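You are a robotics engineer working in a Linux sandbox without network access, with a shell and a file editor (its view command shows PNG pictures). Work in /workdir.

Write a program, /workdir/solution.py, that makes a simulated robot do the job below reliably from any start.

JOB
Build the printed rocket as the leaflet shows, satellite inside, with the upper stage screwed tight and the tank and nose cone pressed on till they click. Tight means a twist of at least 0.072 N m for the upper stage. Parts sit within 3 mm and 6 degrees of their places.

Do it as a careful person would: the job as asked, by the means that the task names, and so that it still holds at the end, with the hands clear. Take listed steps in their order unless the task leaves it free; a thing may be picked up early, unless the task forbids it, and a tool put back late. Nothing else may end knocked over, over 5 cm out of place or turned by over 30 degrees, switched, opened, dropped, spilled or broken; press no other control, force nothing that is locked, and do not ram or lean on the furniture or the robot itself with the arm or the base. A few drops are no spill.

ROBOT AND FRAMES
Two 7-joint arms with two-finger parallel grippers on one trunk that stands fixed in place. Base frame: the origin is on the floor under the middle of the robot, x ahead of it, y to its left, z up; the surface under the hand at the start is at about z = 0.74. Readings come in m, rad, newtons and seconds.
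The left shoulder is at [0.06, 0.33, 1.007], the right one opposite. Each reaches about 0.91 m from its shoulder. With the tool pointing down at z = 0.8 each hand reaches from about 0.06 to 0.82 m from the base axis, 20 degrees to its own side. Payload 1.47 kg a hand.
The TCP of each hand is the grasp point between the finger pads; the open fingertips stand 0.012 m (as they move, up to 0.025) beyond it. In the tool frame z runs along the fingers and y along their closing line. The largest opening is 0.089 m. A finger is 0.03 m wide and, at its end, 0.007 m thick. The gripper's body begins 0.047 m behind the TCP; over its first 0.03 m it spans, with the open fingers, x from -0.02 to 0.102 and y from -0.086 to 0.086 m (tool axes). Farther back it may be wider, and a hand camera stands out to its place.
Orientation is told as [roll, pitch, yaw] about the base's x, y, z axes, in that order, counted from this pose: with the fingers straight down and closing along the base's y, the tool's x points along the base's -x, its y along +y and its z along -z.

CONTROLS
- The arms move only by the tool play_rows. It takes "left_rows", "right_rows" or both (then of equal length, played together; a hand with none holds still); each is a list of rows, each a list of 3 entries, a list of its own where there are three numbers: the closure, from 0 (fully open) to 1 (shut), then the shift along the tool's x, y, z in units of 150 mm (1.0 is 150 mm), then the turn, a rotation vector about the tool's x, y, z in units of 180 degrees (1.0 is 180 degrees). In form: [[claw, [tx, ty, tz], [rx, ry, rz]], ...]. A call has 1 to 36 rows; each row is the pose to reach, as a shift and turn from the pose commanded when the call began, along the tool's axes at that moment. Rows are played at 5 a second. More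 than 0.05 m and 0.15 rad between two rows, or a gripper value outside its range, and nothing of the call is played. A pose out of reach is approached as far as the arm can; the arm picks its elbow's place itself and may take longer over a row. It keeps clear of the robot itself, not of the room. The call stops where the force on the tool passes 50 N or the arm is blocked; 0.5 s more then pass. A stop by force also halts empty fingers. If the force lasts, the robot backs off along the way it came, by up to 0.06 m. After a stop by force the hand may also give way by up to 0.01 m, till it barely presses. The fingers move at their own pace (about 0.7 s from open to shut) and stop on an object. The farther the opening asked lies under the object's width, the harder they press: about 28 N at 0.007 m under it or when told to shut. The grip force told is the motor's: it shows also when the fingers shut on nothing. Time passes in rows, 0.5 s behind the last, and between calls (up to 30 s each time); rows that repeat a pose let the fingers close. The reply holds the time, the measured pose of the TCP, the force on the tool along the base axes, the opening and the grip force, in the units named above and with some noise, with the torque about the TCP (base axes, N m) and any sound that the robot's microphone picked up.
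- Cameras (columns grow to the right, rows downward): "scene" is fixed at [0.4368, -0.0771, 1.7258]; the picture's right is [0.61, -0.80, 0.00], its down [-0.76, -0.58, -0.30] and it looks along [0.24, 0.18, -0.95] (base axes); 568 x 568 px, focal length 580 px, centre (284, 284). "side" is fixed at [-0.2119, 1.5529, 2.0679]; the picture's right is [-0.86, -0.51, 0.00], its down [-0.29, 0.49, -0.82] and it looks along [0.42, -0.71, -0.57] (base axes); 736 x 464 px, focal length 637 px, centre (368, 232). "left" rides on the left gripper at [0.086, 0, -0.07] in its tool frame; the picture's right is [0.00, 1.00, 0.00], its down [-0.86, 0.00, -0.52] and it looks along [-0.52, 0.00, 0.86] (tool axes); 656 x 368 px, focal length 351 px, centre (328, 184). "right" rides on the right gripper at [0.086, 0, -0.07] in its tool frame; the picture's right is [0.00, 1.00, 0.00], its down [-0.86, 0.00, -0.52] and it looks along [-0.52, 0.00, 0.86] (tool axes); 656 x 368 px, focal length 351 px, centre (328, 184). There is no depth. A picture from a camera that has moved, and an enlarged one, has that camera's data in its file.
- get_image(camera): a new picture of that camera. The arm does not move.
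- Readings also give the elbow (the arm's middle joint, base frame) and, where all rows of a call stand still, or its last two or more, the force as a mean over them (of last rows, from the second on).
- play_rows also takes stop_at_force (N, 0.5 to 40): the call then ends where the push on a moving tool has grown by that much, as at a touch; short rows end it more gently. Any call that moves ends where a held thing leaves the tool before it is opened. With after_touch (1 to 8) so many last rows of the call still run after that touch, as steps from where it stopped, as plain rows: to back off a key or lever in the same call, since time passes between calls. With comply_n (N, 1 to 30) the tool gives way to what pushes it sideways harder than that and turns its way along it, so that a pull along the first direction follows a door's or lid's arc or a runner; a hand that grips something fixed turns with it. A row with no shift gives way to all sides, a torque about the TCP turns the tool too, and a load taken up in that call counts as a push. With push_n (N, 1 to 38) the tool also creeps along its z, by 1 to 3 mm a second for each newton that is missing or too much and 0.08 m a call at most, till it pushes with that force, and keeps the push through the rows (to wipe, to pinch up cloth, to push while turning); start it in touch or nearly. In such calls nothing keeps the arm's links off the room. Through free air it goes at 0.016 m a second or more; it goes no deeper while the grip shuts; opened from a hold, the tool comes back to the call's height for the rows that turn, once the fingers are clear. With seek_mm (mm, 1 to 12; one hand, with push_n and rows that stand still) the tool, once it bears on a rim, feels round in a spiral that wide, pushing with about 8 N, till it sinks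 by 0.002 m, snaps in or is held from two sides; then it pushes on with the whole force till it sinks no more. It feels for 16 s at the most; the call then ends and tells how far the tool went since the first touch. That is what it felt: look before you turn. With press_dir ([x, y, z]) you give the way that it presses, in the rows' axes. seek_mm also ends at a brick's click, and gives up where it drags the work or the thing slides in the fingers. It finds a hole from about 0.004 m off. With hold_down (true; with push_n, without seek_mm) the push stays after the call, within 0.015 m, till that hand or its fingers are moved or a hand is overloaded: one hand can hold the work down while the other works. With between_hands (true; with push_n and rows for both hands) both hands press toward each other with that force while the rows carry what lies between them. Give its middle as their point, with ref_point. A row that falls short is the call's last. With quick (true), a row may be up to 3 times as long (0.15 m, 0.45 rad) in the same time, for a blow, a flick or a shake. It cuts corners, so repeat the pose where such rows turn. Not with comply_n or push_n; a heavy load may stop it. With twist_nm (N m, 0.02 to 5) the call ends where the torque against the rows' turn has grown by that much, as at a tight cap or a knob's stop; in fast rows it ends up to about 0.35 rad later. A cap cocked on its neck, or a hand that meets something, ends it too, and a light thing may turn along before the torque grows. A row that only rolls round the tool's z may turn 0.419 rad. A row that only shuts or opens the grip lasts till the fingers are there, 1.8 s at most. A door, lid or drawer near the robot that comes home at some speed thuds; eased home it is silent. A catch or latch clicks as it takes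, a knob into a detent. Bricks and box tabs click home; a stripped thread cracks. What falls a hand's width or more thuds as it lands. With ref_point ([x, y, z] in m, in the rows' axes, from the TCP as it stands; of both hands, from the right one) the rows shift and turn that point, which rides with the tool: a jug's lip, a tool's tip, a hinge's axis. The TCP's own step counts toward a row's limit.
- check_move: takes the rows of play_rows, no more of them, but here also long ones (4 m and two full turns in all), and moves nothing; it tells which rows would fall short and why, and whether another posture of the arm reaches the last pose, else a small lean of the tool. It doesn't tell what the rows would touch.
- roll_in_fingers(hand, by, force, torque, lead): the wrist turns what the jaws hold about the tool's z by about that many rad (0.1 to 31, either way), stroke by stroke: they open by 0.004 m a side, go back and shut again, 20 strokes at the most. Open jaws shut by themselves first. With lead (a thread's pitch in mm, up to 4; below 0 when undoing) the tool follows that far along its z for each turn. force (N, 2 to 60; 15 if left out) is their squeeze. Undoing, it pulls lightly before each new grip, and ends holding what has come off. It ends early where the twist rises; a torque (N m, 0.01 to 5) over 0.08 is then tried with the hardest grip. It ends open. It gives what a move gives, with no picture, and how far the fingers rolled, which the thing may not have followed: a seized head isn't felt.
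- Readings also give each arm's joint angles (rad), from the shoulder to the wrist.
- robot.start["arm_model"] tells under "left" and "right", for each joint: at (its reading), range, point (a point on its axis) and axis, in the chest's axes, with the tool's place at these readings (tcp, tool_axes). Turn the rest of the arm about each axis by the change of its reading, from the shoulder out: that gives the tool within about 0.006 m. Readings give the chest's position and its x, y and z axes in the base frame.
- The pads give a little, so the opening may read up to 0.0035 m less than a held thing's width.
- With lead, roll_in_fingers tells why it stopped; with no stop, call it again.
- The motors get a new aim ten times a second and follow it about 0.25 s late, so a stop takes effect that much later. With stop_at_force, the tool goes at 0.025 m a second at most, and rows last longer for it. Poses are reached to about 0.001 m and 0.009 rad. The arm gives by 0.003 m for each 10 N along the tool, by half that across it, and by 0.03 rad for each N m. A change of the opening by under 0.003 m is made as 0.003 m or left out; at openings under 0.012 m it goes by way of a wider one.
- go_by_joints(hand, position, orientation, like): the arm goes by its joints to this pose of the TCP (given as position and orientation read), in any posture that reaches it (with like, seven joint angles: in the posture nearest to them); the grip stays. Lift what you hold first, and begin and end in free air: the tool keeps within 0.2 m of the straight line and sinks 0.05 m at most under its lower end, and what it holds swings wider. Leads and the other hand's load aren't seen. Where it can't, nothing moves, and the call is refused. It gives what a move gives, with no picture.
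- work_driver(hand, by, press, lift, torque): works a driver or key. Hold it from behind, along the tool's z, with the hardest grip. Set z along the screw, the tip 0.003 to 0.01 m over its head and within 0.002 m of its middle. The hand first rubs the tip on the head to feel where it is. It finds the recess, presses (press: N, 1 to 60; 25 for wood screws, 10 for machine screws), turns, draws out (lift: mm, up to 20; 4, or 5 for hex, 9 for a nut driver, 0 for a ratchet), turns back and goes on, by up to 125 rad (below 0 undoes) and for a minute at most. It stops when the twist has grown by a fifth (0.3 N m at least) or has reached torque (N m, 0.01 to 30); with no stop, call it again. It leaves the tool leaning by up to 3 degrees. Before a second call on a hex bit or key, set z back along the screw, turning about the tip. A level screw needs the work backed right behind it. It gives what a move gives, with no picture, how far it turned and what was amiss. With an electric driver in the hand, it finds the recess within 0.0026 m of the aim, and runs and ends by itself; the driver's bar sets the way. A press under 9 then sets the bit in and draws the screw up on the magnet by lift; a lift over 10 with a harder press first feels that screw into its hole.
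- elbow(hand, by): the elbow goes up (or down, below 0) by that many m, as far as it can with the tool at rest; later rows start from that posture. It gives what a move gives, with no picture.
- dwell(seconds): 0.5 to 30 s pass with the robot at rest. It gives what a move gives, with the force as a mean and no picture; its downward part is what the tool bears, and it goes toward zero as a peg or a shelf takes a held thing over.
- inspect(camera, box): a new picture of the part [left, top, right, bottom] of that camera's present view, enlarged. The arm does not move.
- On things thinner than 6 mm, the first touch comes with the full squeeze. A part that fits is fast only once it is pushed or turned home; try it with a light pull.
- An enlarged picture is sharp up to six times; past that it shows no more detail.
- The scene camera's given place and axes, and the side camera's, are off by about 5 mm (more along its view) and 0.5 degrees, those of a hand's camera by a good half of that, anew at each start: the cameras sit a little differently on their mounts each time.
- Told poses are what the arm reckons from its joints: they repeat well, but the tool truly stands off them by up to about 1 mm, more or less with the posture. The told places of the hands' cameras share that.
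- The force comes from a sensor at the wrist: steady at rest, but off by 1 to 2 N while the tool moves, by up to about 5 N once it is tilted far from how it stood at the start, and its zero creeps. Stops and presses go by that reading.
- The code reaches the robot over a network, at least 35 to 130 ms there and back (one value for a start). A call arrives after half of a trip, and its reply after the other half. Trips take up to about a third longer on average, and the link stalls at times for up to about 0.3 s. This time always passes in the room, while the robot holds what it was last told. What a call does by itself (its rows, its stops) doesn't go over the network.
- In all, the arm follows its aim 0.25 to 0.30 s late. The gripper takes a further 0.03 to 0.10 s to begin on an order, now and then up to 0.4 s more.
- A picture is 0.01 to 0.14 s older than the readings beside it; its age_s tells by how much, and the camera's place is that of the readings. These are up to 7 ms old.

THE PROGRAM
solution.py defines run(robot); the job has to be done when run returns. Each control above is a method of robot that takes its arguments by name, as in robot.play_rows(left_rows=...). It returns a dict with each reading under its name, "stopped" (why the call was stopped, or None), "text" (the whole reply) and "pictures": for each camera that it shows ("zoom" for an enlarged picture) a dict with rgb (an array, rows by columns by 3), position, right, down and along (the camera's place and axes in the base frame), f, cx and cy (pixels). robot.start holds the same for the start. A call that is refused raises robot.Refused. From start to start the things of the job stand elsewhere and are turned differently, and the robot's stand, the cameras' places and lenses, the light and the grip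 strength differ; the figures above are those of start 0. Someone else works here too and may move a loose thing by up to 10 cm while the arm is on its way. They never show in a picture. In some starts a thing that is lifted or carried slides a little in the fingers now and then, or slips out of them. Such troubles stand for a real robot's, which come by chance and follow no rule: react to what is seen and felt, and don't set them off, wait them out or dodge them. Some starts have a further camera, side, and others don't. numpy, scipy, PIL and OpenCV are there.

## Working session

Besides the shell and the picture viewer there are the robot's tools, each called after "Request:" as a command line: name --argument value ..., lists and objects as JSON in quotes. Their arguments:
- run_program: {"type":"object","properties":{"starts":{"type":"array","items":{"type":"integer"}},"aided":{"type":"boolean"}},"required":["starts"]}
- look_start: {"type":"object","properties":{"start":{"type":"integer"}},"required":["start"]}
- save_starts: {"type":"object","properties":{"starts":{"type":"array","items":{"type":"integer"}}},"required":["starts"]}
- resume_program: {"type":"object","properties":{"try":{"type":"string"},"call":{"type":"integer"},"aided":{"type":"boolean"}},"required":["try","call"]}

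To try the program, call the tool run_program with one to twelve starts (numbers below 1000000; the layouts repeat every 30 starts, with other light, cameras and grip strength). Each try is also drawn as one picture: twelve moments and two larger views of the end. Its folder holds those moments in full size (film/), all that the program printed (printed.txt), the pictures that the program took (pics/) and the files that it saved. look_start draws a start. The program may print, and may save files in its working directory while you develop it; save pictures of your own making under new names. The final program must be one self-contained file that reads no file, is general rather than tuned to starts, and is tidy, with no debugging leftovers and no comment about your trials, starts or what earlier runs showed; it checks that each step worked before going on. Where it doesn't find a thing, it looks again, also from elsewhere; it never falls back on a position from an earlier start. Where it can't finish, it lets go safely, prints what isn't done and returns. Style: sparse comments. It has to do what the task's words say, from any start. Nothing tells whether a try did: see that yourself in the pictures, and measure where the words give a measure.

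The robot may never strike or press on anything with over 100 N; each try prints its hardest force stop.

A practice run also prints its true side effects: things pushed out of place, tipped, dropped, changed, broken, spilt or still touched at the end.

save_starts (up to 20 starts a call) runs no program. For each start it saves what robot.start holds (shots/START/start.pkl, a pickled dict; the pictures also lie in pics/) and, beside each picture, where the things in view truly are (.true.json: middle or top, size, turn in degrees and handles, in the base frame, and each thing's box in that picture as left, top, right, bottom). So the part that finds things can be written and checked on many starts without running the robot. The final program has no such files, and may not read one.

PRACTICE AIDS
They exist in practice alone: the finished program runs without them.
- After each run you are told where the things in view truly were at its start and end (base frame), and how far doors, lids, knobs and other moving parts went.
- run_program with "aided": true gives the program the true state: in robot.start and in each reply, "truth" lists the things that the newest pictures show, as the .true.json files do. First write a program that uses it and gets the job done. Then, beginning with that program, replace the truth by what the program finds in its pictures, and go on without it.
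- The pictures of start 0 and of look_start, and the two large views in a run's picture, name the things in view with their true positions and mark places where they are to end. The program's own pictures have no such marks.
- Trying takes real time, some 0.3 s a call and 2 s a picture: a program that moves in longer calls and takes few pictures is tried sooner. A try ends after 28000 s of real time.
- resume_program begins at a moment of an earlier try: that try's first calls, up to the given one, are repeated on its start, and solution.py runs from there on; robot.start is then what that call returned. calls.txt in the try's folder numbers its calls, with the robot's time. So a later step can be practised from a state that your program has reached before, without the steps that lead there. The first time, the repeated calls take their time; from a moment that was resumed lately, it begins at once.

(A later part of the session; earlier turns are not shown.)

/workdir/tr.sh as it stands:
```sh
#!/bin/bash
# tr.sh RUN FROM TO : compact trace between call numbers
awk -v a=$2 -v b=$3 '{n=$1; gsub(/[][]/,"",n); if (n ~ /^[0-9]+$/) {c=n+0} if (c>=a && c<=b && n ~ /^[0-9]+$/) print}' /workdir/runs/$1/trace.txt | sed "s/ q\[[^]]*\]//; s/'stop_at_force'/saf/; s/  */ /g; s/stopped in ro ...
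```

Request:
run_program --starts '[3,4,8,11,13,16,19,20,22,24]' --aided true

```text
start 3: the program ran to its end; ended at 870 s after 320 calls; force stops 0; side effects: none; picture: runs/031_start3/film.png
truly, at the start (base frame, m): rocket stand middle [0.714, 0.037, 0.783], turned 179.0 degrees; rocket fin middle [0.613, 0.317, 0.766], turned -90.0 degrees; rocket fin middle [0.697, 0.317, 0.766], turned -90.0 degrees; rocket fin middle [0.613, 0.227, 0.766], turned -90.0 degrees; rocket fin middle [0.697, 0.227, 0.766], turned -90.0 degrees; rocket booster middle [0.75, 0.32, 0.785], turned 0.0 degrees; rocket booster middle [0.75, 0.23, 0.785], turned 0.0 degrees; rocket collar middle [0.739, -0.212, 0.75], turned -90.0 degrees; model satellite middle [0.589, -0.163, 0.756], turned -90.0 degrees; fuel tank middle [0.735, -0.116, 0.786], turned -85.0 degrees; upper stage middle [0.641, -0.131, 0.764], turned 6.0 degrees; nose cone middle [0.653, -0.216, 0.773], turned -90.0 degrees; rocket section tray middle [0.673, -0.164, 0.747], turned -90.0 degrees
truly, at the end (base frame, m): rocket stand middle [0.447, -0.002, 0.783], turned -137.0 degrees; rocket fin middle [0.408, -0.001, 0.79], turned 178.0 degrees; rocket fin middle [0.446, -0.041, 0.79], turned -92.0 degrees; rocket fin middle [0.486, -0.004, 0.79], turned -2.0 degrees; rocket fin middle [0.448, 0.036, 0.79], turned 88.0 degrees; rocket booster middle [0.425, -0.023, 0.839], turned -137.0 degrees; rocket booster middle [0.469, 0.018, 0.839], turned 43.0 degrees; rocket collar middle [0.447, -0.002, 0.88], turned -131.0 degrees; model satellite middle [0.447, -0.003, 0.93], turned -49.0 degrees; fuel tank middle [0.447, -0.002, 0.856], turned -137.0 degrees; upper stage middle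 [0.447, -0.002, 0.906], turned 43.0 degrees; nose cone middle [0.447, -0.002, 0.948], turned -31.0 degrees
Setback: dropped on purpose.
Setback: dropped on purpose.
Setback: dropped on purpose.
Setback: dropped on purpose.
The rocket is built.

start 4: the program ran to its end; ended at 853 s after 300 calls; force stops 0; side effects: none; picture: runs/031_start4/film.png
truly, at the start (base frame, m): rocket stand middle [0.631, -0.054, 0.783], turned -171.0 degrees; rocket fin middle [0.563, 0.217, 0.766], turned -90.0 degrees; rocket fin middle [0.647, 0.217, 0.766], turned -90.0 degrees; rocket fin middle [0.563, 0.127, 0.766], turned -90.0 degrees; rocket fin middle [0.647, 0.127, 0.766], turned -90.0 degrees; rocket booster middle [0.7, 0.22, 0.785], turned 0.0 degrees; rocket booster middle [0.7, 0.13, 0.785], turned 0.0 degrees; rocket collar middle [0.695, -0.339, 0.75], turned -8.0 degrees; model satellite middle [0.541, -0.265, 0.756], turned -90.0 degrees; fuel tank middle [0.69, -0.232, 0.768], turned -94.0 degrees; upper stage middle [0.609, -0.242, 0.764], turned -141.0 degrees; nose cone middle [0.605, -0.317, 0.773], turned -90.0 degrees; rocket section tray middle [0.625, -0.265, 0.747], turned -90.0 degrees; fin tray middle [0.625, 0.175, 0.748], turned -90.0 degrees
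truly, at the end (base frame, m): rocket stand middle [0.387, -0.008, 0.783], turned -133.0 degrees; rocket fin middle [0.385, 0.031, 0.79], turned 92.0 degrees; rocket fin middle [0.388, -0.046, 0.79], turned -88.0 degrees; rocket fin middle [0.425, -0.006, 0.79], turned 2.0 degrees; rocket fin middle [0.348, -0.01, 0.79], turned -178.0 degrees; rocket booster middle [0.407, 0.014, 0.839], turned 46.0 degrees; rocket booster middle [0.366, -0.03, 0.839], turned -134.0 degrees; rocket collar middle [0.387, -0.007, 0.88], turned -11.0 degrees; model satellite middle [0.387, -0.007, 0.93], turned -33.0 degrees; fuel tank middle [0.387, -0.008, 0.856], turned -134.0 degrees; upper stage middle [0.387, -0.008, 0.906], turned -136.0 degrees; nose cone middle [0.387, -0.008, 0.948], turned -40.0 degrees
Setback: dropped on purpose.
Setback: dropped on purpose.
Setback: dropped on purpose.
The rocket is built.

start 8: the program ran to its end; ended at 1024 s after 458 calls; force stops 0; side effects: none; picture: runs/031_start8/film.png
truly, at the start (base frame, m): rocket stand middle [0.568, -0.051, 0.783], turned -124.0 degrees; rocket fin middle [0.561, 0.217, 0.766], turned -87.0 degrees; rocket fin middle [0.645, 0.22, 0.766], turned -87.0 degrees; rocket fin middle [0.565, 0.127, 0.766], turned -87.0 degrees; rocket fin middle [0.649, 0.13, 0.766], turned -87.0 degrees; rocket booster middle [0.698, 0.226, 0.785], turned 3.0 degrees; rocket booster middle [0.702, 0.137, 0.785], turned 3.0 degrees; rocket collar middle [0.691, -0.313, 0.75], turned -90.0 degrees; model satellite middle [0.541, -0.265, 0.756], turned -90.0 degrees; fuel tank middle [0.687, -0.217, 0.786], turned -85.0 degrees; upper stage middle [0.605, -0.213, 0.764], turned -90.0 degrees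; nose cone middle [0.611, -0.288, 0.762], turned 136.0 degrees; rocket section tray middle [0.625, -0.265, 0.747], turned -90.0 degrees
truly, at the end (base frame, m): rocket stand middle [0.392, -0.002, 0.783], turned -135.0 degrees; rocket fin middle [0.391, 0.036, 0.79], turned 94.0 degrees; rocket fin middle [0.392, -0.041, 0.79], turned -90.0 degrees; rocket fin middle [0.431, -0.003, 0.79], turned 0.0 degrees; rocket fin middle [0.354, -0.002, 0.79], turned -180.0 degrees; rocket booster middle [0.414, 0.019, 0.839], turned 44.0 degrees; rocket booster middle [0.597, 0.238, 0.753], turned 60.0 degrees; rocket collar middle [0.691, -0.313, 0.75], turned -90.0 degrees; model satellite middle [0.541, -0.265, 0.756], turned -90.0 degrees; fuel tank middle [0.392, -0.002, 0.856], turned -136.0 degrees; upper stage middle [0.605, -0.213, 0.764], turned -90.0 degrees; nose cone middle [0.611, -0.288, 0.762], turned 136.0 degrees; fin tray middle [0.522, 0.164, 0.748], turned -30.0 degrees
Setback: dropped on purpose.
Setback: missed the fin.
Setback: the fin slipped out of the fingers.
Setback: the fin is no longer where it was.
Setback: the fin has to be taken anew.
Setback: the fin has to be taken anew.
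Setback: the fin has to be taken anew.
Setback: dropped on purpose.
Setback: the rocket is no longer where it was.
Setback: found no way to take the booster.
Setback: found no way to take the booster.
Setback: found no way to take the booster.
Setback: found no way to take the booster.
Setback: found no way to take the booster.
Setback: found no way to take the booster.
Setback: found no way to take the booster.
Setback: found no way to take the booster.
Setback: found no way to take the booster.
Setback: found no way to take the booster.
Setback: found no way to take the booster.
Setback: found no way to take the booster.
Setback: found no way to take the booster.
Setback: found no way to take the booster.
Not done: booster, collar, upper stage, satellite, nose cone.

start 11: the program ran to its end; ended at 1478 s after 818 calls; force stops 0; side effects: none; picture: runs/031_start11/film.png
truly, at the start (base frame, m): rocket stand middle [0.573, 0.005, 0.783], turned 135.0 degrees; rocket fin middle [0.563, 0.267, 0.766], turned -90.0 degrees; rocket fin middle [0.647, 0.267, 0.766], turned -90.0 degrees; rocket fin middle [0.563, 0.177, 0.766], turned -90.0 degrees; rocket fin middle [0.647, 0.177, 0.766], turned -90.0 degrees; rocket booster middle [0.7, 0.27, 0.785], turned 0.0 degrees; rocket booster middle [0.7, 0.18, 0.785], turned 0.0 degrees; rocket collar middle [0.66, -0.233, 0.75], turned -10.0 degrees; model satellite middle [0.541, -0.215, 0.756], turned -90.0 degrees; fuel tank middle [0.667, -0.158, 0.768], turned 12.0 degrees; upper stage middle [0.605, -0.163, 0.764], turned -90.0 degrees; nose cone middle [0.572, -0.261, 0.762], turned -158.0 degrees; fin tray middle [0.625, 0.225, 0.748], turned -90.0 degrees; rocket section tray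 middle [0.625, -0.215, 0.747], turned -90.0 degrees
truly, at the end (base frame, m): rocket stand middle [0.392, 0.002, 0.783], turned 42.0 degrees; rocket fin middle [0.43, 0.001, 0.79], turned -3.0 degrees; rocket fin middle [0.394, 0.041, 0.79], turned 87.0 degrees; rocket fin middle [0.353, 0.004, 0.79], turned 177.0 degrees; rocket fin middle [0.39, -0.036, 0.79], turned -93.0 degrees; rocket booster middle [0.414, 0.022, 0.839], turned 41.0 degrees; rocket booster middle [0.37, -0.018, 0.839], turned -139.0 degrees; rocket collar middle [0.392, 0.002, 0.88], turned 120.0 degrees; model satellite middle [0.236, -0.501, 0.748], turned -43.0 degrees; fuel tank middle [0.392, 0.002, 0.856], turned -139.0 degrees; upper stage middle [0.392, 0.002, 0.906], turned -65.0 degrees; nose cone middle [0.572, -0.261, 0.762], turned -159.0 degrees
Setback: dropped on purpose.
Setback: dropped on purpose.
Setback: dropped on purpose.
Setback: found no satellite.
Setback: found no satellite.
Setback: found no satellite.
Setback: found no satellite.
Setback: found no satellite.
Setback: found no satellite.
Setback: found no satellite.
Setback: found no satellite.
Setback: found no satellite.
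Setback: found no satellite.
Setback: found no satellite.
Not done: satellite, nose cone.

start 13: the program ran to its end; ended at 1006 s after 369 calls; force stops 0; side effects: none; picture: runs/031_start13/film.png
truly, at the start (base frame, m): rocket stand middle [0.552, -0.056, 0.783], turned -10.0 degrees; rocket fin middle [0.563, 0.217, 0.766], turned -90.0 degrees; rocket fin middle [0.647, 0.217, 0.766], turned -90.0 degrees; rocket fin middle [0.563, 0.127, 0.766], turned -90.0 degrees; rocket fin middle [0.647, 0.127, 0.766], turned -90.0 degrees; rocket booster middle [0.7, 0.22, 0.785], turned 0.0 degrees; rocket booster middle [0.7, 0.13, 0.785], turned 0.0 degrees; rocket collar middle [0.691, -0.313, 0.75], turned -90.0 degrees; model satellite middle [0.541, -0.265, 0.756], turned -90.0 degrees; fuel tank middle [0.675, -0.232, 0.768], turned 78.0 degrees; upper stage middle [0.605, -0.213, 0.764], turned -90.0 degrees; nose cone middle [0.551, -0.331, 0.762], turned -173.0 degrees; fin tray middle [0.625, 0.175, 0.748], turned -90.0 degrees; rocket section tray middle [0.625, -0.265, 0.747], turned -90.0 degrees
truly, at the end (base frame, m): rocket stand middle [0.389, 0.0, 0.783], turned 43.0 degrees; rocket fin middle [0.351, 0.001, 0.79], turned 178.0 degrees; rocket fin middle [0.428, -0.002, 0.79], turned -2.0 degrees; rocket fin middle [0.391, 0.038, 0.79], turned 88.0 degrees; rocket fin middle [0.388, -0.039, 0.79], turned -92.0 degrees; rocket booster middle [0.412, 0.019, 0.839], turned 42.0 degrees; rocket booster middle [0.367, -0.021, 0.839], turned -137.0 degrees; rocket collar middle [0.389, 0.0, 0.88], turned -9.0 degrees; model satellite middle [0.39, 0.0, 0.93], turned -43.0 degrees; fuel tank middle [0.389,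 0.0, 0.856], turned -138.0 degrees; upper stage middle [0.389, 0.0, 0.906], turned -84.0 degrees; nose cone middle [0.389, 0.0, 0.948], turned -129.0 degrees
Setback: dropped on purpose.
Setback: dropped on purpose.
Setback: the collar slipped out of the fingers.
Setback: dropped on purpose.
The rocket is built.

start 16: the program ran to its end; ended at 927 s after 360 calls; force stops 0; side effects: none; picture: runs/031_start16/film.png
truly, at the start (base frame, m): rocket stand middle [0.688, 0.032, 0.783], turned -92.0 degrees; rocket fin middle [0.613, 0.317, 0.766], turned -90.0 degrees; rocket fin middle [0.697, 0.317, 0.766], turned -90.0 degrees; rocket fin middle [0.613, 0.227, 0.766], turned -90.0 degrees; rocket fin middle [0.697, 0.227, 0.766], turned -90.0 degrees; rocket booster middle [0.75, 0.32, 0.785], turned 0.0 degrees; rocket booster middle [0.75, 0.23, 0.785], turned 0.0 degrees; rocket collar middle [0.741, -0.213, 0.75], turned -90.0 degrees; model satellite middle [0.591, -0.165, 0.756], turned -90.0 degrees; fuel tank middle [0.737, -0.117, 0.786], turned -85.0 degrees; upper stage middle [0.674, -0.133, 0.764], turned -113.0 degrees; nose cone middle [0.63, -0.252, 0.762], turned 177.0 degrees; fin tray middle [0.675, 0.275, 0.748], turned -90.0 degrees
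truly, at the end (base frame, m): rocket stand middle [0.445, -0.003, 0.783], turned -133.0 degrees; rocket fin middle [0.484, -0.001, 0.79], turned 2.0 degrees; rocket fin middle [0.444, 0.036, 0.79], turned 92.0 degrees; rocket fin middle [0.406, -0.004, 0.79], turned -178.0 degrees; rocket fin middle [0.444, -0.041, 0.79], turned -94.0 degrees; rocket booster middle [0.466, 0.018, 0.839], turned 45.0 degrees; rocket booster middle [0.424, -0.024, 0.839], turned -134.0 degrees; rocket collar middle [0.445, -0.003, 0.88], turned -62.0 degrees; model satellite middle [0.543, -0.119, 0.748], turned -148.0 degrees; fuel tank middle [0.445, -0.003, 0.856], turned -135.0 degrees; upper stage middle [0.445, -0.003, 0.906], turned -81.0 degrees; nose cone middle [0.629, -0.252, 0.762], turned 177.0 degrees
Setback: dropped on purpose.
Setback: missed the fin.
Setback: dropped on purpose.
Setback: dropped on purpose.
Setback: found no way to take the satellite.
Setback: found no way to take the satellite.
Setback: found no way to take the satellite.
Setback: found no way to take the satellite.
Setback: found no way to take the satellite.
Setback: found no way to take the satellite.
Setback: found no way to take the satellite.
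Setback: found no way to take the satellite.
Setback: found no way to take the satellite.
Setback: found no way to take the satellite.
Setback: found no way to take the satellite.
Not done: satellite, nose cone.

start 19: the program ran to its end; ended at 436 s after 83 calls; force stops 0; side effects: none; picture: runs/031_start19/film.png
truly, at the start (base frame, m): rocket stand middle [0.602, 0.103, 0.783], turned -20.0 degrees; rocket fin middle [0.563, 0.366, 0.766], turned -90.0 degrees; rocket fin middle [0.647, 0.366, 0.766], turned -90.0 degrees; rocket fin middle [0.563, 0.276, 0.766], turned -90.0 degrees; rocket fin middle [0.647, 0.276, 0.766], turned -90.0 degrees; rocket booster middle [0.7, 0.37, 0.785], turned 0.0 degrees; rocket booster middle [0.7, 0.28, 0.785], turned 0.0 degrees; rocket collar middle [0.691, -0.163, 0.75], turned -90.0 degrees; model satellite middle [0.541, -0.115, 0.756], turned -90.0 degrees; fuel tank middle [0.687, -0.067, 0.786], turned -85.0 degrees; upper stage middle [0.555, -0.067, 0.764], turned 28.0 degrees; nose cone middle [0.633, -0.161, 0.762], turned 103.0 degrees; rocket section tray middle [0.625, -0.115, 0.747], turned -90.0 degrees; fin tray middle [0.625, 0.325, 0.748], turned -90.0 degrees
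truly, at the end (base frame, m): rocket stand middle [0.491, 0.024, 0.79], turned -82.0 degrees; rocket fin middle [0.563, 0.366, 0.766], turned -90.0 degrees; rocket fin middle [0.647, 0.366, 0.766], turned -90.0 degrees; rocket fin middle [0.563, 0.276, 0.766], turned -90.0 degrees; rocket fin middle [0.647, 0.276, 0.766], turned -90.0 degrees; rocket booster middle [0.7, 0.37, 0.785], turned 0.0 degrees; rocket booster middle [0.7, 0.28, 0.785], turned 0.0 degrees; rocket collar middle [0.7, -0.172, 0.75], turned -89.0 degrees; model satellite middle [0.55, -0.126, 0.756], turned -89.0 degrees; fuel tank middle [0.695, -0.076, 0.786], turned -84.0 degrees; upper stage middle [0.563, -0.078, 0.764], turned 29.0 degrees; nose cone middle [0.636, -0.168, 0.762], turned 123.0 degrees; fin tray middle [0.625, 0.325, 0.748], turned -90.0 degrees
Setback: the stand slipped out of the fingers.
Setback: the stand is no longer where it was.
Setback: the stand is no longer where it was.
Setback: the stand is no longer where it was.
Setback: the stand is no longer where it was.
Setback: the stand is no longer where it was.
Setback: the stand is no longer where it was.
Setback: the stand is no longer where it was.
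Setback: the stand is no longer where it was.
Setback: the stand is no longer where it was.
Setback: the stand is no longer where it was.
Setback: the stand is no longer where it was.
Not done: fin, fin, fin, fin, tank, booster, booster, collar, upper stage, satellite, nose cone.

start 20: the program ran to its end; ended at 822 s after 294 calls; force stops 0; side effects: none; picture: runs/031_start20/film.png
truly, at the start (base frame, m): rocket stand middle [0.667, 0.045, 0.783], turned -74.0 degrees; rocket fin middle [0.563, 0.317, 0.766], turned -90.0 degrees; rocket fin middle [0.647, 0.317, 0.766], turned -90.0 degrees; rocket fin middle [0.563, 0.227, 0.766], turned -90.0 degrees; rocket fin middle [0.647, 0.227, 0.766], turned -90.0 degrees; rocket booster middle [0.7, 0.32, 0.785], turned 0.0 degrees; rocket booster middle [0.7, 0.23, 0.785], turned 0.0 degrees; rocket collar middle [0.69, -0.216, 0.75], turned -91.0 degrees; model satellite middle [0.541, -0.166, 0.756], turned -91.0 degrees; fuel tank middle [0.668, -0.14, 0.768], turned 127.0 degrees; upper stage middle [0.598, -0.136, 0.764], turned -88.0 degrees; nose cone middle [0.609, -0.209, 0.762], turned -45.0 degrees; fin tray middle [0.625, 0.275, 0.748], turned -90.0 degrees
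truly, at the end (base frame, m): rocket stand middle [0.39, 0.0, 0.783], turned -139.0 degrees; rocket fin middle [0.392, 0.038, 0.79], turned 86.0 degrees; rocket fin middle [0.351, 0.002, 0.79], turned 176.0 degrees; rocket fin middle [0.387, -0.039, 0.79], turned -94.0 degrees; rocket fin middle [0.428, -0.003, 0.79], turned -4.0 degrees; rocket booster middle [0.367, -0.02, 0.839], turned -140.0 degrees; rocket booster middle [0.412, 0.019, 0.839], turned 40.0 degrees; rocket collar middle [0.389, 0.0, 0.88], turned -46.0 degrees; model satellite middle [0.39, 0.0, 0.93], turned -77.0 degrees; fuel tank middle [0.39, 0.0, 0.856], turned -140.0 degrees; upper stage middle [0.39, 0.0, 0.906], turned -73.0 degrees; nose cone middle [0.39, 0.0, 0.948], turned -102.0 degrees; fin tray middle [0.626, 0.275, 0.748], turned -90.0 degrees
Setback: dropped on purpose.
Setback: dropped on purpose.
The rocket is built.

start 22: the program ran to its end; ended at 747 s after 292 calls; force stops 0; side effects: none; picture: runs/031_start22/film.png
truly, at the start (base frame, m): rocket stand middle [0.631, -0.049, 0.783], turned 159.0 degrees; rocket fin middle [0.563, 0.217, 0.766], turned -90.0 degrees; rocket fin middle [0.647, 0.217, 0.766], turned -90.0 degrees; rocket fin middle [0.563, 0.127, 0.766], turned -90.0 degrees; rocket fin middle [0.647, 0.127, 0.766], turned -90.0 degrees; rocket booster middle [0.7, 0.22, 0.785], turned 0.0 degrees; rocket booster middle [0.7, 0.13, 0.785], turned 0.0 degrees; rocket collar middle [0.664, -0.287, 0.75], turned -178.0 degrees; model satellite middle [0.541, -0.265, 0.756], turned -90.0 degrees; fuel tank middle [0.687, -0.217, 0.786], turned -85.0 degrees; upper stage middle [0.583, -0.217, 0.764], turned 172.0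 degrees; nose cone middle [0.55, -0.318, 0.762], turned 146.0 degrees; rocket section tray middle [0.625, -0.265, 0.747], turned -90.0 degrees; fin tray middle [0.625, 0.175, 0.748], turned -90.0 degrees; teal t-shirt middle [0.757, -0.602, 0.788], its own corners (two of the hem, then the upper outer ends) [[0.663, -0.61, 0.747], [0.768, -0.583, 0.746], [0.677, -0.731, 0.756], [0.688, -0.542, 0.745]], the middle of its top edge [0.868, -0.634, 0.749], 12% lying open; wash basket middle [0.765, -0.625, 0.782], turned -90.0 degrees
truly, at the end (base frame, m): rocket stand middle [0.39, 0.001, 0.783], turned -135.0 degrees; rocket fin middle [0.352, 0.001, 0.79], turned 180.0 degrees; rocket fin middle [0.429, 0.0, 0.79], turned -1.0 degrees; rocket fin middle [0.391, 0.04, 0.79], turned 90.0 degrees; rocket fin middle [0.39, -0.038, 0.79], turned -90.0 degrees; rocket booster middle [0.412, 0.022, 0.839], turned 44.0 degrees; rocket booster middle [0.483, 0.136, 0.755], turned 78.0 degrees; rocket collar middle [0.664, -0.287, 0.75], turned -178.0 degrees; model satellite middle [0.541, -0.265, 0.756], turned -90.0 degrees; fuel tank middle [0.39, 0.001, 0.856], turned 44.0 degrees; upper stage middle [0.583, -0.217, 0.764], turned 172.0 degrees; nose cone middle [0.55, -0.318, 0.762], turned 146.0 degrees; fin tray middle [0.438, 0.237, 0.748], turned -97.0 degrees
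Setback: dropped on purpose.
Setback: found no way to take the booster.
Setback: found no way to take the booster.
Setback: found no way to take the booster.
Setback: found no way to take the booster.
Setback: found no way to take the booster.
Setback: found no way to take the booster.
Setback: found no way to take the booster.
Setback: found no way to take the booster.
Setback: found no way to take the booster.
Setback: found no way to take the booster.
Setback: found no way to take the booster.
Setback: found no way to take the booster.
Not done: booster, collar, upper stage, satellite, nose cone.

start 24: the program ran to its end; ended at 1115 s after 433 calls; force stops 0; side effects: rk left is still touched; picture: runs/031_start24/film.png
truly, at the start (base frame, m): rocket stand middle [0.573, -0.003, 0.783], turned 20.0 degrees; rocket fin middle [0.563, 0.267, 0.766], turned -90.0 degrees; rocket fin middle [0.647, 0.267, 0.766], turned -90.0 degrees; rocket fin middle [0.563, 0.177, 0.766], turned -90.0 degrees; rocket fin middle [0.647, 0.177, 0.766], turned -90.0 degrees; rocket booster middle [0.7, 0.27, 0.785], turned 0.0 degrees; rocket booster middle [0.7, 0.18, 0.785], turned 0.0 degrees; rocket collar middle [0.689, -0.266, 0.75], turned -91.0 degrees; model satellite middle [0.54, -0.214, 0.756], turned -91.0 degrees; fuel tank middle [0.687, -0.169, 0.786], turned -86.0 degrees; upper stage middle [0.623, -0.189, 0.764], turned 78.0 degrees; nose cone middle [0.639, -0.275, 0.762], turned -23.0 degrees; fin tray middle [0.625, 0.225, 0.748], turned -90.0 degrees; teal t-shirt middle [0.757, -0.552, 0.788], its own corners (two of the hem, then the upper outer ends) [[0.663, -0.56, 0.747], [0.768, -0.533, 0.746], [0.677, -0.681, 0.756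], [0.688, -0.492, 0.745]], the middle of its top edge [0.868, -0.584, 0.749], 12% lying open; wash basket middle [0.765, -0.575, 0.782], turned -90.0 degrees
truly, at the end (base frame, m): rocket stand middle [0.365, -0.009, 0.783], turned 81.0 degrees; rocket fin middle [0.333, -0.032, 0.79], turned -144.0 degrees; rocket fin middle [0.387, -0.041, 0.79], turned -54.0 degrees; rocket fin middle [0.396, 0.013, 0.79], turned 36.0 degrees; rocket fin middle [0.341, 0.021, 0.79], turned 127.0 degrees; rocket booster middle [0.37, 0.02, 0.839], turned 80.0 degrees; rocket booster middle [0.36, -0.039, 0.839], turned -100.0 degrees; rocket collar middle [0.365, -0.009, 0.88], turned -61.0 degrees; model satellite middle [0.365, -0.009, 0.93], turned -82.0 degrees; fuel tank middle [0.365, -0.009, 0.856], turned -100.0 degrees; upper stage middle [0.365, -0.009, 0.906], turned -132.0 degrees; nose cone middle [0.365, -0.009, 0.948], turned 132.0 degrees; fin tray middle [0.265, 0.178, 0.748], turned -39.0 degrees
Setback: dropped on purpose.
Setback: dropped on purpose.
Setback: cannot see how the booster sits in the fingers.
Setback: cannot see how the booster sits in the fingers.
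Setback: missed the booster.
Setback: missed the booster.
Setback: missed the booster.
Setback: the rocket is no longer where it was.
Setback: dropped on purpose.
Setback: dropped on purpose.
The rocket is built.
```

```bash
cd /workdir; cat runs/031_start19/log.txt | cut -c1-200 | head -40; ./tr.sh 031_start19 1 40 170
```

```text
[3 11s] detect 2.5s tra0.73 tra0.60
[3 11s] detect 0.9s sta0.80
[4 11s] detect 10.8s tan0.80 nos0.74 sat0.71 upp0.57 col0.74
[5 11s] detect 11.9s fin0.75 fin0.72 fin0.68 fin0.67 boo0.70 boo0.72
[7 42s] scene error [14.94 -4.29 -0.44]
[14 55s] will drop [np.str_('upper stage'), np.str_('nose cone'), np.str_('collar'), np.str_('booster')]
[16 59s]     go_by_joints stopped (left hand): the held thing left the tool; the commanded pose is now the measured one []
[16 59s] !! the stand slipped out of the fingers
[18 61s] detect 2.3s tra0.62 tra0.61
[18 61s] detect 1.2s sta0.52
[19 61s] detect 7.3s tan0.81 nos0.73 sat0.68 upp0.56 col0.76
[20 61s] detect 11.9s fin0.76 fin0.74 fin0.67 fin0.67 boo0.70 boo0.72
[22 88s] refind failed stand
[22 88s] !! the stand is no longer where it was
[24 92s] detect 2.4s tra0.62 tra0.61
[24 92s] detect 1.7s sta0.53
[25 92s] detect 8.2s tan0.81 nos0.73 sat0.69 upp0.56 col0.75
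[26 92s] detect 12.7s fin0.76 fin0.73 fin0.68 fin0.66 boo0.71 boo0.71
[28 122s] refind failed stand
[28 122s] !! the stand is no longer where it was
[30 126s] detect 2.3s tra0.61 tra0.61
[30 126s] detect 1.4s sta0.53
[31 126s] detect 21.3s fin0.76 fin0.74 fin0.68 fin0.67 boo0.70 boo0.72
[32 126s] detect 4.4s tan0.80 nos0.73 sat0.69 upp0.56 col0.75
[34 159s] refind failed stand
[34 159s] !! the stand is no longer where it was
[36 163s] detect 1.8s tra0.61 tra0.60
[36 163s] detect 1.6s sta0.53
[37 163s] detect 7.6s tan0.81 nos0.72 sat0.68 upp0.56 col0.75
[38 163s] detect 11.9s fin0.76 fin0.73 fin0.67 fin0.66 boo0.69 boo0.72
[40 190s] refind failed stand
[40 190s] !! the stand is no longer where it was
[42 194s] detect 2.7s tra0.61 tra0.60
[42 194s] detect 1.8s sta0.52
[43 194s] detect 9.5s tan0.81 nos0.73 sat0.68 upp0.56 col0.74
[44 194s] detect 12.4s fin0.76 fin0.73 fin0.68 fin0.66 boo0.70 boo0.73
[46 226s] refind failed stand
[46 226s] !! the stand is no longer where it was
[48 229s] detect 2.5s tra0.62 tra0.61
[48 229s] detect 1.6s sta0.54
 1 5.6 l go_b [ 330.5 449.8 1029.8][ 0.2 0.2 -68.9] w88.7 F[ 0. -0.1 0.1] 
 2 11.2 r go_b [ 330. -449.9 1029.5][ 0. 0. 68.9] w88.7 F[0.3 0.1 0.1] 
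 6 41.8 l go_b [584. 106.4 904.1][-150.5 16.2 0.4] w88.7 F[0.3 0.5 0.9] 
[7] refind stand 0.84 moved [14.94 -4.29 -0.44] 0.4 [603.6 106.1 740.1][ -0. 0. -19.6]
 8 44.4 l play [583.9 106.4 904.6][-150.6 16.2 0.6] w61.9 F[0.7 0.5 0.8] 
 9 45.9 l go_b [604.1 106.4 865.8][ 0. -0.2 -109.6] w61.9 F[0.1 0.1 0.1] 
[10] refind stand 0.84 moved [-3.46 0.21 -0.89] 0.2 [600. 106.4 739.2][ -0. 0.2 -19.7]
[10] grip stand [600. 106.4 739.2][ -0. 0.2 -19.7] G [ 0. 0. 65.9][180. 0. 90.] 62
 11 48.6 l play [600.1 106.3 866.3][ 0. -0.2 -109.8] w61.9 F[-0.4 0.5 0. ] 
 12 51.9 l play {saf: 5} [600.1 106.5 805.2][ -0.4 0.1 -109.8] w61.9 F[ 0.1 0.2 -0.1] 
 13 53.5 l play [601.7 106. 806. ][ -0.2 0.1 -109.8] w48.1 F[ 4.2 -1. 0.3] 
 14 55.1 l play {saf: 30} [599.3 106.6 823.9][ -0.3 0.1 -109.8] w48.1 F[ -0.4 0.4 -11.3] 
 15 56.5 l play [598.8 106.9 843. ][ -0.2 0.1 -109.8] w48.1 F[ 0.1 -0.1 -10.6] 
 16 58.8 l go_b [435.8 11.7 846.2][ 0.1 0.3 159. ] w0.0 F[-0.7 0.8 -0.2] stopped the held thing left the tool; the commanded pose is now the measured 
 17 61.2 l go_b [ 329.4 450.3 1029.7][ -0.1 -0.2 -68.5] w0.0 F[ 0. -0.1 -0.1] 
 21 88.4 l go_b [488. 21.9 905.4][-179.4 15.8 -1. ] w0.0 F[ 0.5 -0.1 0.4] 
[22] refind stand False
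 23 92.3 l go_b [ 329.8 450.4 1030. ][ 0. 0.2 -68.8] w0.0 F[ 0.4 -0.1 0. ] 
 27 121.9 l go_b [488.2 22.5 906. ][-179.2 16.2 -0.8] w0.0 F[ 0.8 -0.1 0.5] 
[28] refind stand False
 29 125.5 l go_b [ 330. 450. 1030.2][ 0. -0.2 -68.6] w0.0 F[ 0.3 -0.1 0.1] 
 33 159.3 l go_b [487.8 21.3 906.3][180. 15.8 0. ] w0.0 F[ 1.2 -0.2 0.7] 
[34] refind stand False
 35 162.8 l go_b [ 329.6 450.2 1029.7][ 0.1 0. -68.7] w0.0 F[ 0.3 -0.5 0.3] 
 39 190.2 l go_b [487.8 22.1 906.6][179.9 15.9 0. ] w0.0 F[1. 0.1 0.5] 
[40] refind stand False
```

View /workdir/runs/031_start19/film.png

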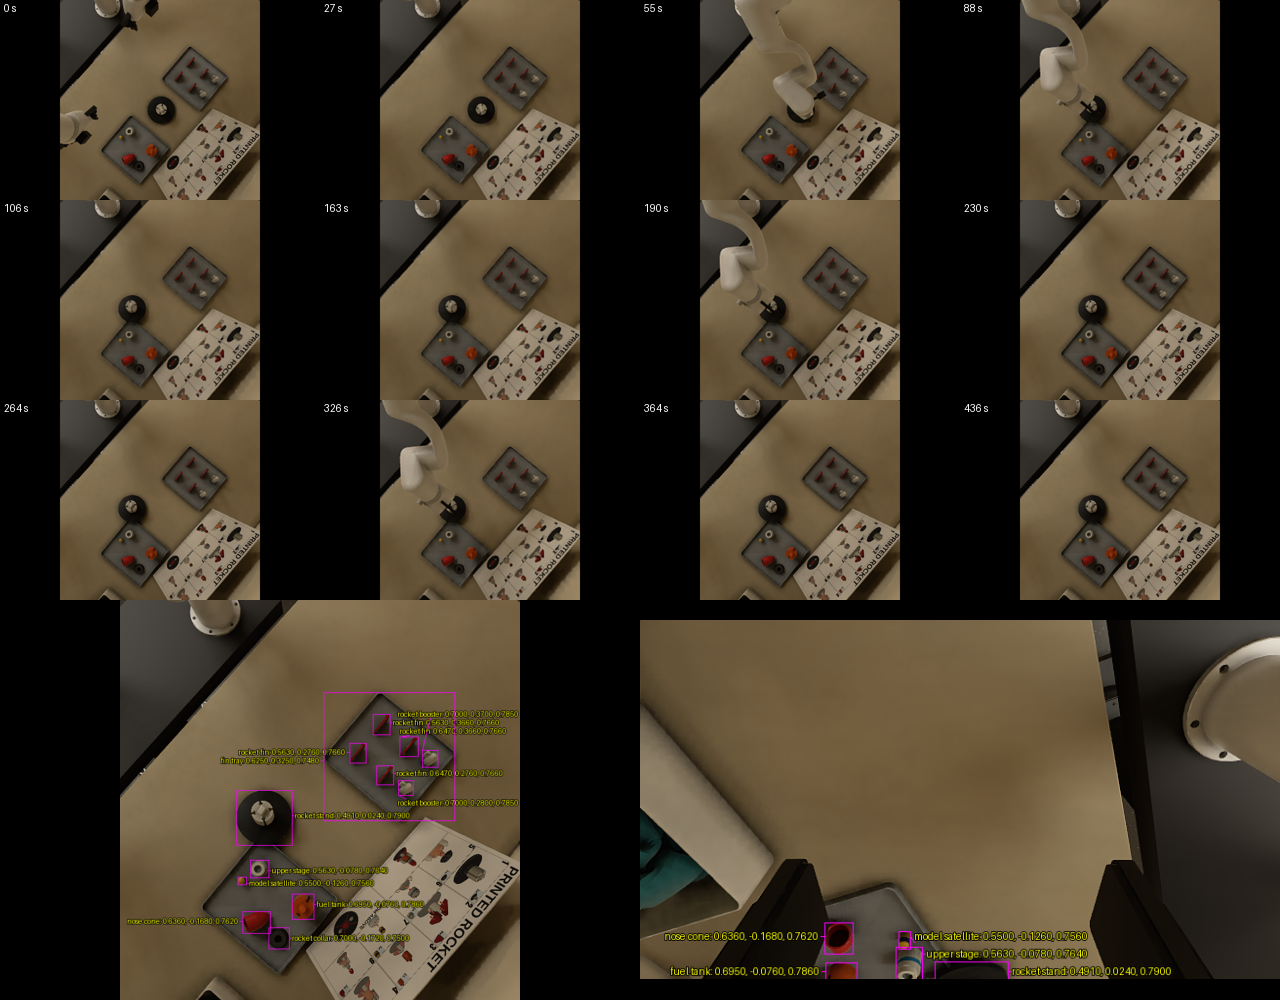

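```bash
cd /workdir && for s in 8 22 24; do echo == $s; grep -v "detect\|seat\|mount \|scene err" runs/031_start$s/log.txt | cut -c1-170 | awk '{k=$3 $4 $5 $6; if(k!=p)print; p=k}' | head -60; done
```

```text
== 8
[14 52s] will drop [np.str_('upper stage'), np.str_('nose cone'), np.str_('tank'), np.str_('fin')]
[43 108s] DROP fin 0.02 [561.8 147.8 775.5][ -0.1   0.  -90.9]
[44 109s] !! dropped on purpose
[62 178s] MOUNTED fin 0.4 -> 0.4
[78 213s] MOUNTED fin 0.2 -> 0.2
[97 255s] MOUNTED fin 33.8 1.5 -> 1.5
[107 268s] EXAMINE fin 0.70 [103, 105, 107] [549.6 156.4 747.5] [575.8 137.1 748.5][97.5 89.6 87.1]
[120 296s] !! missed the fin
[127 323s] refind failed fin
[133 330s] EXAMINE fin 0.67 [129, 131, 133] [532.4 156.  747.5] [558.1 136.  747.9][95.9 89.5 88.7]
[141 354s] !! the fin slipped out of the fingers
[156 408s] refind failed fin
[162 414s] EXAMINE fin 0.01 [158, 160, 162] [533.7 -23.9 746.7] [563.2 -11.  741.8][158.4  91.8 103.7]
[162 414s] !! the fin is no longer where it was
[184 487s] !! the fin has to be taken anew
[238 577s] passed fin [30.8  0.  46.9][-179.8   -7.8  179.9]
[249 606s] MOUNTED fin 1.4 -> 1.4
[258 633s] DROP tank 0.19 [ 644.6 -155.1  860.2][-0.4  0.3 86. ]
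[259 634s]     play_rows  ['heard: thud']
[259 634s] !! dropped on purpose
[277 681s] refind failed tank
[283 687s] EXAMINE tank 0.66 [279, 281, 283] [ 644.8 -128.7  788.5] [ 644.9 -146.5  750.5][ 90.3  25.  179.1]
[293 715s] refind failed stand
[293 715s] !! the rocket is no longer where it was
[295 725s] !! go_by_joints was refused: it found no way there; nothing moved
[321 779s]     play_rows stopped in row 13 (right hand): the force on the tool changed by as much as was asked; the commanded pose now lies on the row's line, as far alon
[324 781s] MOUNTED tank 1.3 -> 1.3
[338 802s] EXAMINE booster 0.66 [334, 336, 338] [596.8 238.4 752.6] [634.6 221.8 754. ][ 149.9   89.9 -108.8]
[338 802s] !! found no way to take the booster
[344 813s] EXAMINE booster 0.67 [340, 342, 344] [597.  238.6 752.5] [634.8 221.9 753.8][ 149.8   89.7 -108. ]
[344 813s] !! found no way to take the booster
[367 859s] passed booster [ 6.7  0.  74.8][-180.    -0.1  179.8]
[368 861s] !! go_by_joints was refused: it found no way there; nothing moved
[378 885s] MOUNTED booster 27.3 -1.7 -> -1.7
[386 898s] EXAMINE booster 0.81 [382, 384, 386] [597.1 238.5 752.9] [634.8 221.7 754.2][ 149.6   89.6 -108.9]
[386 898s] !! found no way to take the booster
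[392 908s] EXAMINE booster 0.78 [388, 390, 392] [597.1 238.4 752.9] [634.8 221.7 754.2][ 149.8   89.8 -108.8]
[395 916s] !! found no way to take the booster
[401 924s] EXAMINE booster 0.71 [397, 399, 401] [597.  238.6 752.8] [634.7 221.9 754.1][ 149.8   89.7 -108.6]
[401 924s] !! found no way to take the booster
[407 935s] EXAMINE booster 0.71 [403, 405, 407] [597.2 238.7 753. ] [634.9 222.1 754.3][ 149.8   89.7 -108.5]
[407 935s] !! found no way to take the booster
[413 945s] EXAMINE booster 0.69 [409, 411, 413] [597.  238.6 752.8] [634.8 221.9 754.2][ 149.8   89.8 -108.7]
[413 945s] !! found no way to take the booster
[419 956s] EXAMINE booster 0.70 [415, 417, 419] [597.2 238.6 752.7] [635.  221.9 754. ][ 149.8   89.8 -108.2]
[419 956s] !! found no way to take the booster
[425 966s] EXAMINE booster 0.71 [421, 423, 425] [597.2 238.6 752.8] [634.9 222.  754.1][ 149.8   89.7 -108.2]
[425 966s] !! found no way to take the booster
[431 976s] EXAMINE booster 0.71 [427, 429, 431] [597.1 238.5 752.6] [634.9 221.8 753.9][ 149.8   89.8 -108.2]
[431 976s] !! found no way to take the booster
[437 986s] EXAMINE booster 0.69 [433, 435, 437] [597.1 238.5 752.6] [634.9 221.8 754. ][ 149.8   89.8 -108.4]
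[437 986s] !! found no way to take the booster
[443 997s] EXAMINE booster 0.72 [439, 441, 443] [597.1 238.5 752.8] [634.9 221.8 754.1][ 149.8   89.8 -108.5]
[443 997s] !! found no way to take the booster
[449 1006s] EXAMINE booster 0.71 [445, 447, 449] [597.1 238.5 752.8] [634.8 221.8 754.1][ 149.8   89.7 -108.2]
[449 1006s] !! found no way to take the booster
[455 1016s] EXAMINE booster 0.69 [451, 453, 455] [597.  238.6 752.8] [634.8 222.  754.2][ 149.8   89.8 -108.2]
[455 1016s] !! found no way to take the booster
== 22
[18 75s] will drop [np.str_('booster'), np.str_('collar'), np.str_('satellite'), np.str_('upper stage')]
[54 151s] MOUNTED fin 0.2 -> 0.2
[69 185s] MOUNTED fin -0.0 -> -0.0
[87 225s] MOUNTED fin 11.1 2.1 -> 2.1
[104 267s] MOUNTED fin 2.3 2.2 -> 2.2
[121 324s]     play_rows stopped in row 12 (right hand): the force on the tool changed by as much as was asked; the commanded pose now lies on the row's line, as far alon
[124 326s] MOUNTED tank 8.3 -> 0.4
[135 345s] EXAMINE booster 0.60 [131, 133, 135] [700.4 130.8 785.5] [705.3 130.7 744.6][-0.2 -0.1  0.7]
[142 363s] DROP booster 0.21 [655.4  88.1 794.2][-0.2 -0.8  9.8]
[143 365s] !! dropped on purpose
[156 404s] EXAMINE booster 0.60 [152, 154, 156] [700.4 220.7 785.6] [705.3 220.7 744.6][-0.  -0.1  0.7]
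[169 438s] MOUNTED booster -0.4 -> -0.4
[178 453s] EXAMINE booster 0.60 [174, 176, 178] [699.   78.8 755.6] [659.   88.9 754.6][-7.7 90.1 77.9]
[178 453s] !! found no way to take the booster
[184 466s] EXAMINE booster 0.59 [180, 182, 184] [699.   78.7 756. ] [659.   88.8 755. ][-7.7 90.1 77.8]
[184 466s] !! found no way to take the booster
[190 480s] EXAMINE booster 0.61 [186, 188, 190] [698.8  78.5 755.9] [658.8  88.7 754.8][-7.8 90.  77.7]
[198 503s] DRAG booster tilt 17 got [-83.64  14.48  -0.9 ] 5
[204 515s] EXAMINE booster 0.65 [200, 202, 204] [615.5  93.1 755.8] [576.4 106.5 754.6][-12.4  90.   75.7]
[207 525s] !! found no way to take the booster
[213 535s] EXAMINE booster 0.62 [209, 211, 213] [615.4  93.2 755.7] [576.4 106.7 754. ][-12.6  89.4  75.9]
[213 535s] !! found no way to take the booster
[219 550s] EXAMINE booster 0.59 [215, 217, 219] [615.5  93.1 755.8] [576.5 106.6 754.3][-12.5  89.6  75.8]
[227 573s] DRAG booster tilt 0 got [-77.98  19.22  -0.25] 5
[249 624s] EXAMINE booster 0.63 [245, 247, 249] [482.9 136.4 755.8] [443.9 149.6 754.3][-12.2  89.5  76.1]
[249 624s] !! found no way to take the booster
[255 639s] EXAMINE booster 0.64 [251, 253, 255] [483.  136.3 756.1] [443.9 149.5 754.5][-12.2  89.4  75.9]
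[255 639s] !! found no way to take the booster
[261 656s] EXAMINE booster 0.63 [257, 259, 261] [482.9 136.3 755.8] [443.8 149.5 754.2][-12.2  89.4  75.8]
[261 656s] !! found no way to take the booster
[267 673s] EXAMINE booster 0.64 [263, 265, 267] [482.9 136.3 755.7] [443.8 149.5 754.1][-12.1  89.5  75.9]
[267 673s] !! found no way to take the booster
[273 688s] EXAMINE booster 0.64 [269, 271, 273] [482.9 136.3 755.9] [443.8 149.5 754.3][-12.2  89.4  75.9]
[273 688s] !! found no way to take the booster
[279 704s] EXAMINE booster 0.62 [275, 277, 279] [482.8 136.5 755.5] [443.7 149.8 754. ][-12.2  89.5  76.3]
[279 704s] !! found no way to take the booster
[285 719s] EXAMINE booster 0.62 [281, 283, 285] [483.  136.3 755.6] [443.9 149.6 754.1][-12.2  89.5  76. ]
[285 719s] !! found no way to take the booster
[291 736s] EXAMINE booster 0.63 [287, 289, 291] [482.8 136.2 755.8] [443.7 149.5 754.3][-12.2  89.5  76.1]
[291 736s] !! found no way to take the booster
== 24
[13 56s] will drop [np.str_('collar'), np.str_('booster'), np.str_('upper stage'), np.str_('fin')]
[41 112s] DROP fin 0.32 [537.7 136.  793.9][   0.     0.2 -148.3]
[42 114s] !! dropped on purpose
[62 175s] MOUNTED fin 0.1 -> 0.1
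[78 208s] MOUNTED fin 0.4 -> 0.4
[97 251s] MOUNTED fin 7.9 1.2 -> 1.2
[107 267s] EXAMINE fin 0.56 [103, 105, 107] [517.2 169.2 753.8] [540.8 147.8 747.2][ 92.5  89.1 105.6]
[124 302s] !! go_by_joints was refused: it found no way there; nothing moved
[136 331s] passed fin [28.6 -0.  46.8][179.9  -0.2 179.8]
[143 352s] MOUNTED fin -0.3 -> -0.3
[158 407s]     play_rows stopped in row 17 (right hand): the force on the tool changed by as much as was asked; the commanded pose now lies on the row's line, as far alon
[161 410s] MOUNTED tank 0.3 -> 0.3
[169 431s] DROP booster 0.17 [667.6 139.3 787.9][ 0.4 -0.2  7.6]
[170 432s] !! dropped on purpose
[188 486s] MOUNTED booster -0.1 -> -0.1
[196 504s] !! cannot see how the booster sits in the fingers
[222 574s] !! missed the booster
[263 649s] passed booster [ 8.   0.  74.8][-179.9    0.1 -179.8]
[267 656s] refind failed stand
[267 656s] !! the rocket is no longer where it was
[282 705s] MOUNTED booster 19.9 1.1 -> 1.1
[292 730s] DROP collar 0.23 [ 633.1 -173.5  884.3][ 0.1  0.1 11.4]
[293 732s]     play_rows  ['heard: thud']
[293 732s] !! dropped on purpose
[311 778s] !! go_by_joints was refused: it found no way there; nothing moved
[323 811s] passed collar [-0.9  0.1 24. ][179.8   0.1 169.8]
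[332 836s] MOUNTED collar 0.8 -> 0.8
[341 856s] DROP upper stage 0.80 [419.6 -25.8 929.5][ 0.1  0.1 51.7]
[342 857s]     play_rows  ['heard: thud']
[342 857s] !! dropped on purpose
[382 1000s]     roll_in_fingers the twist at the wrist rose to the torque asked for ['fingers rolled: 12.444', 'strokes: 6', 'stopped: the twist at the wrist rose to the 
[384 1001s] MOUNTED upper stage 5.8 -> 5.8
[400 1033s] MOUNTED satellite 0.5 -> 0.5
[418 1082s] passed nose cone [-0.1  0.  35.6][-179.8   -0.2  -90. ]
[427 1105s]     play_rows stopped in row 14 (left hand): the force on the tool changed by as much as was asked; the commanded pose now lies on the row's line, as far alon
[430 1108s] MOUNTED nose cone 1.1 -> 1.1
```

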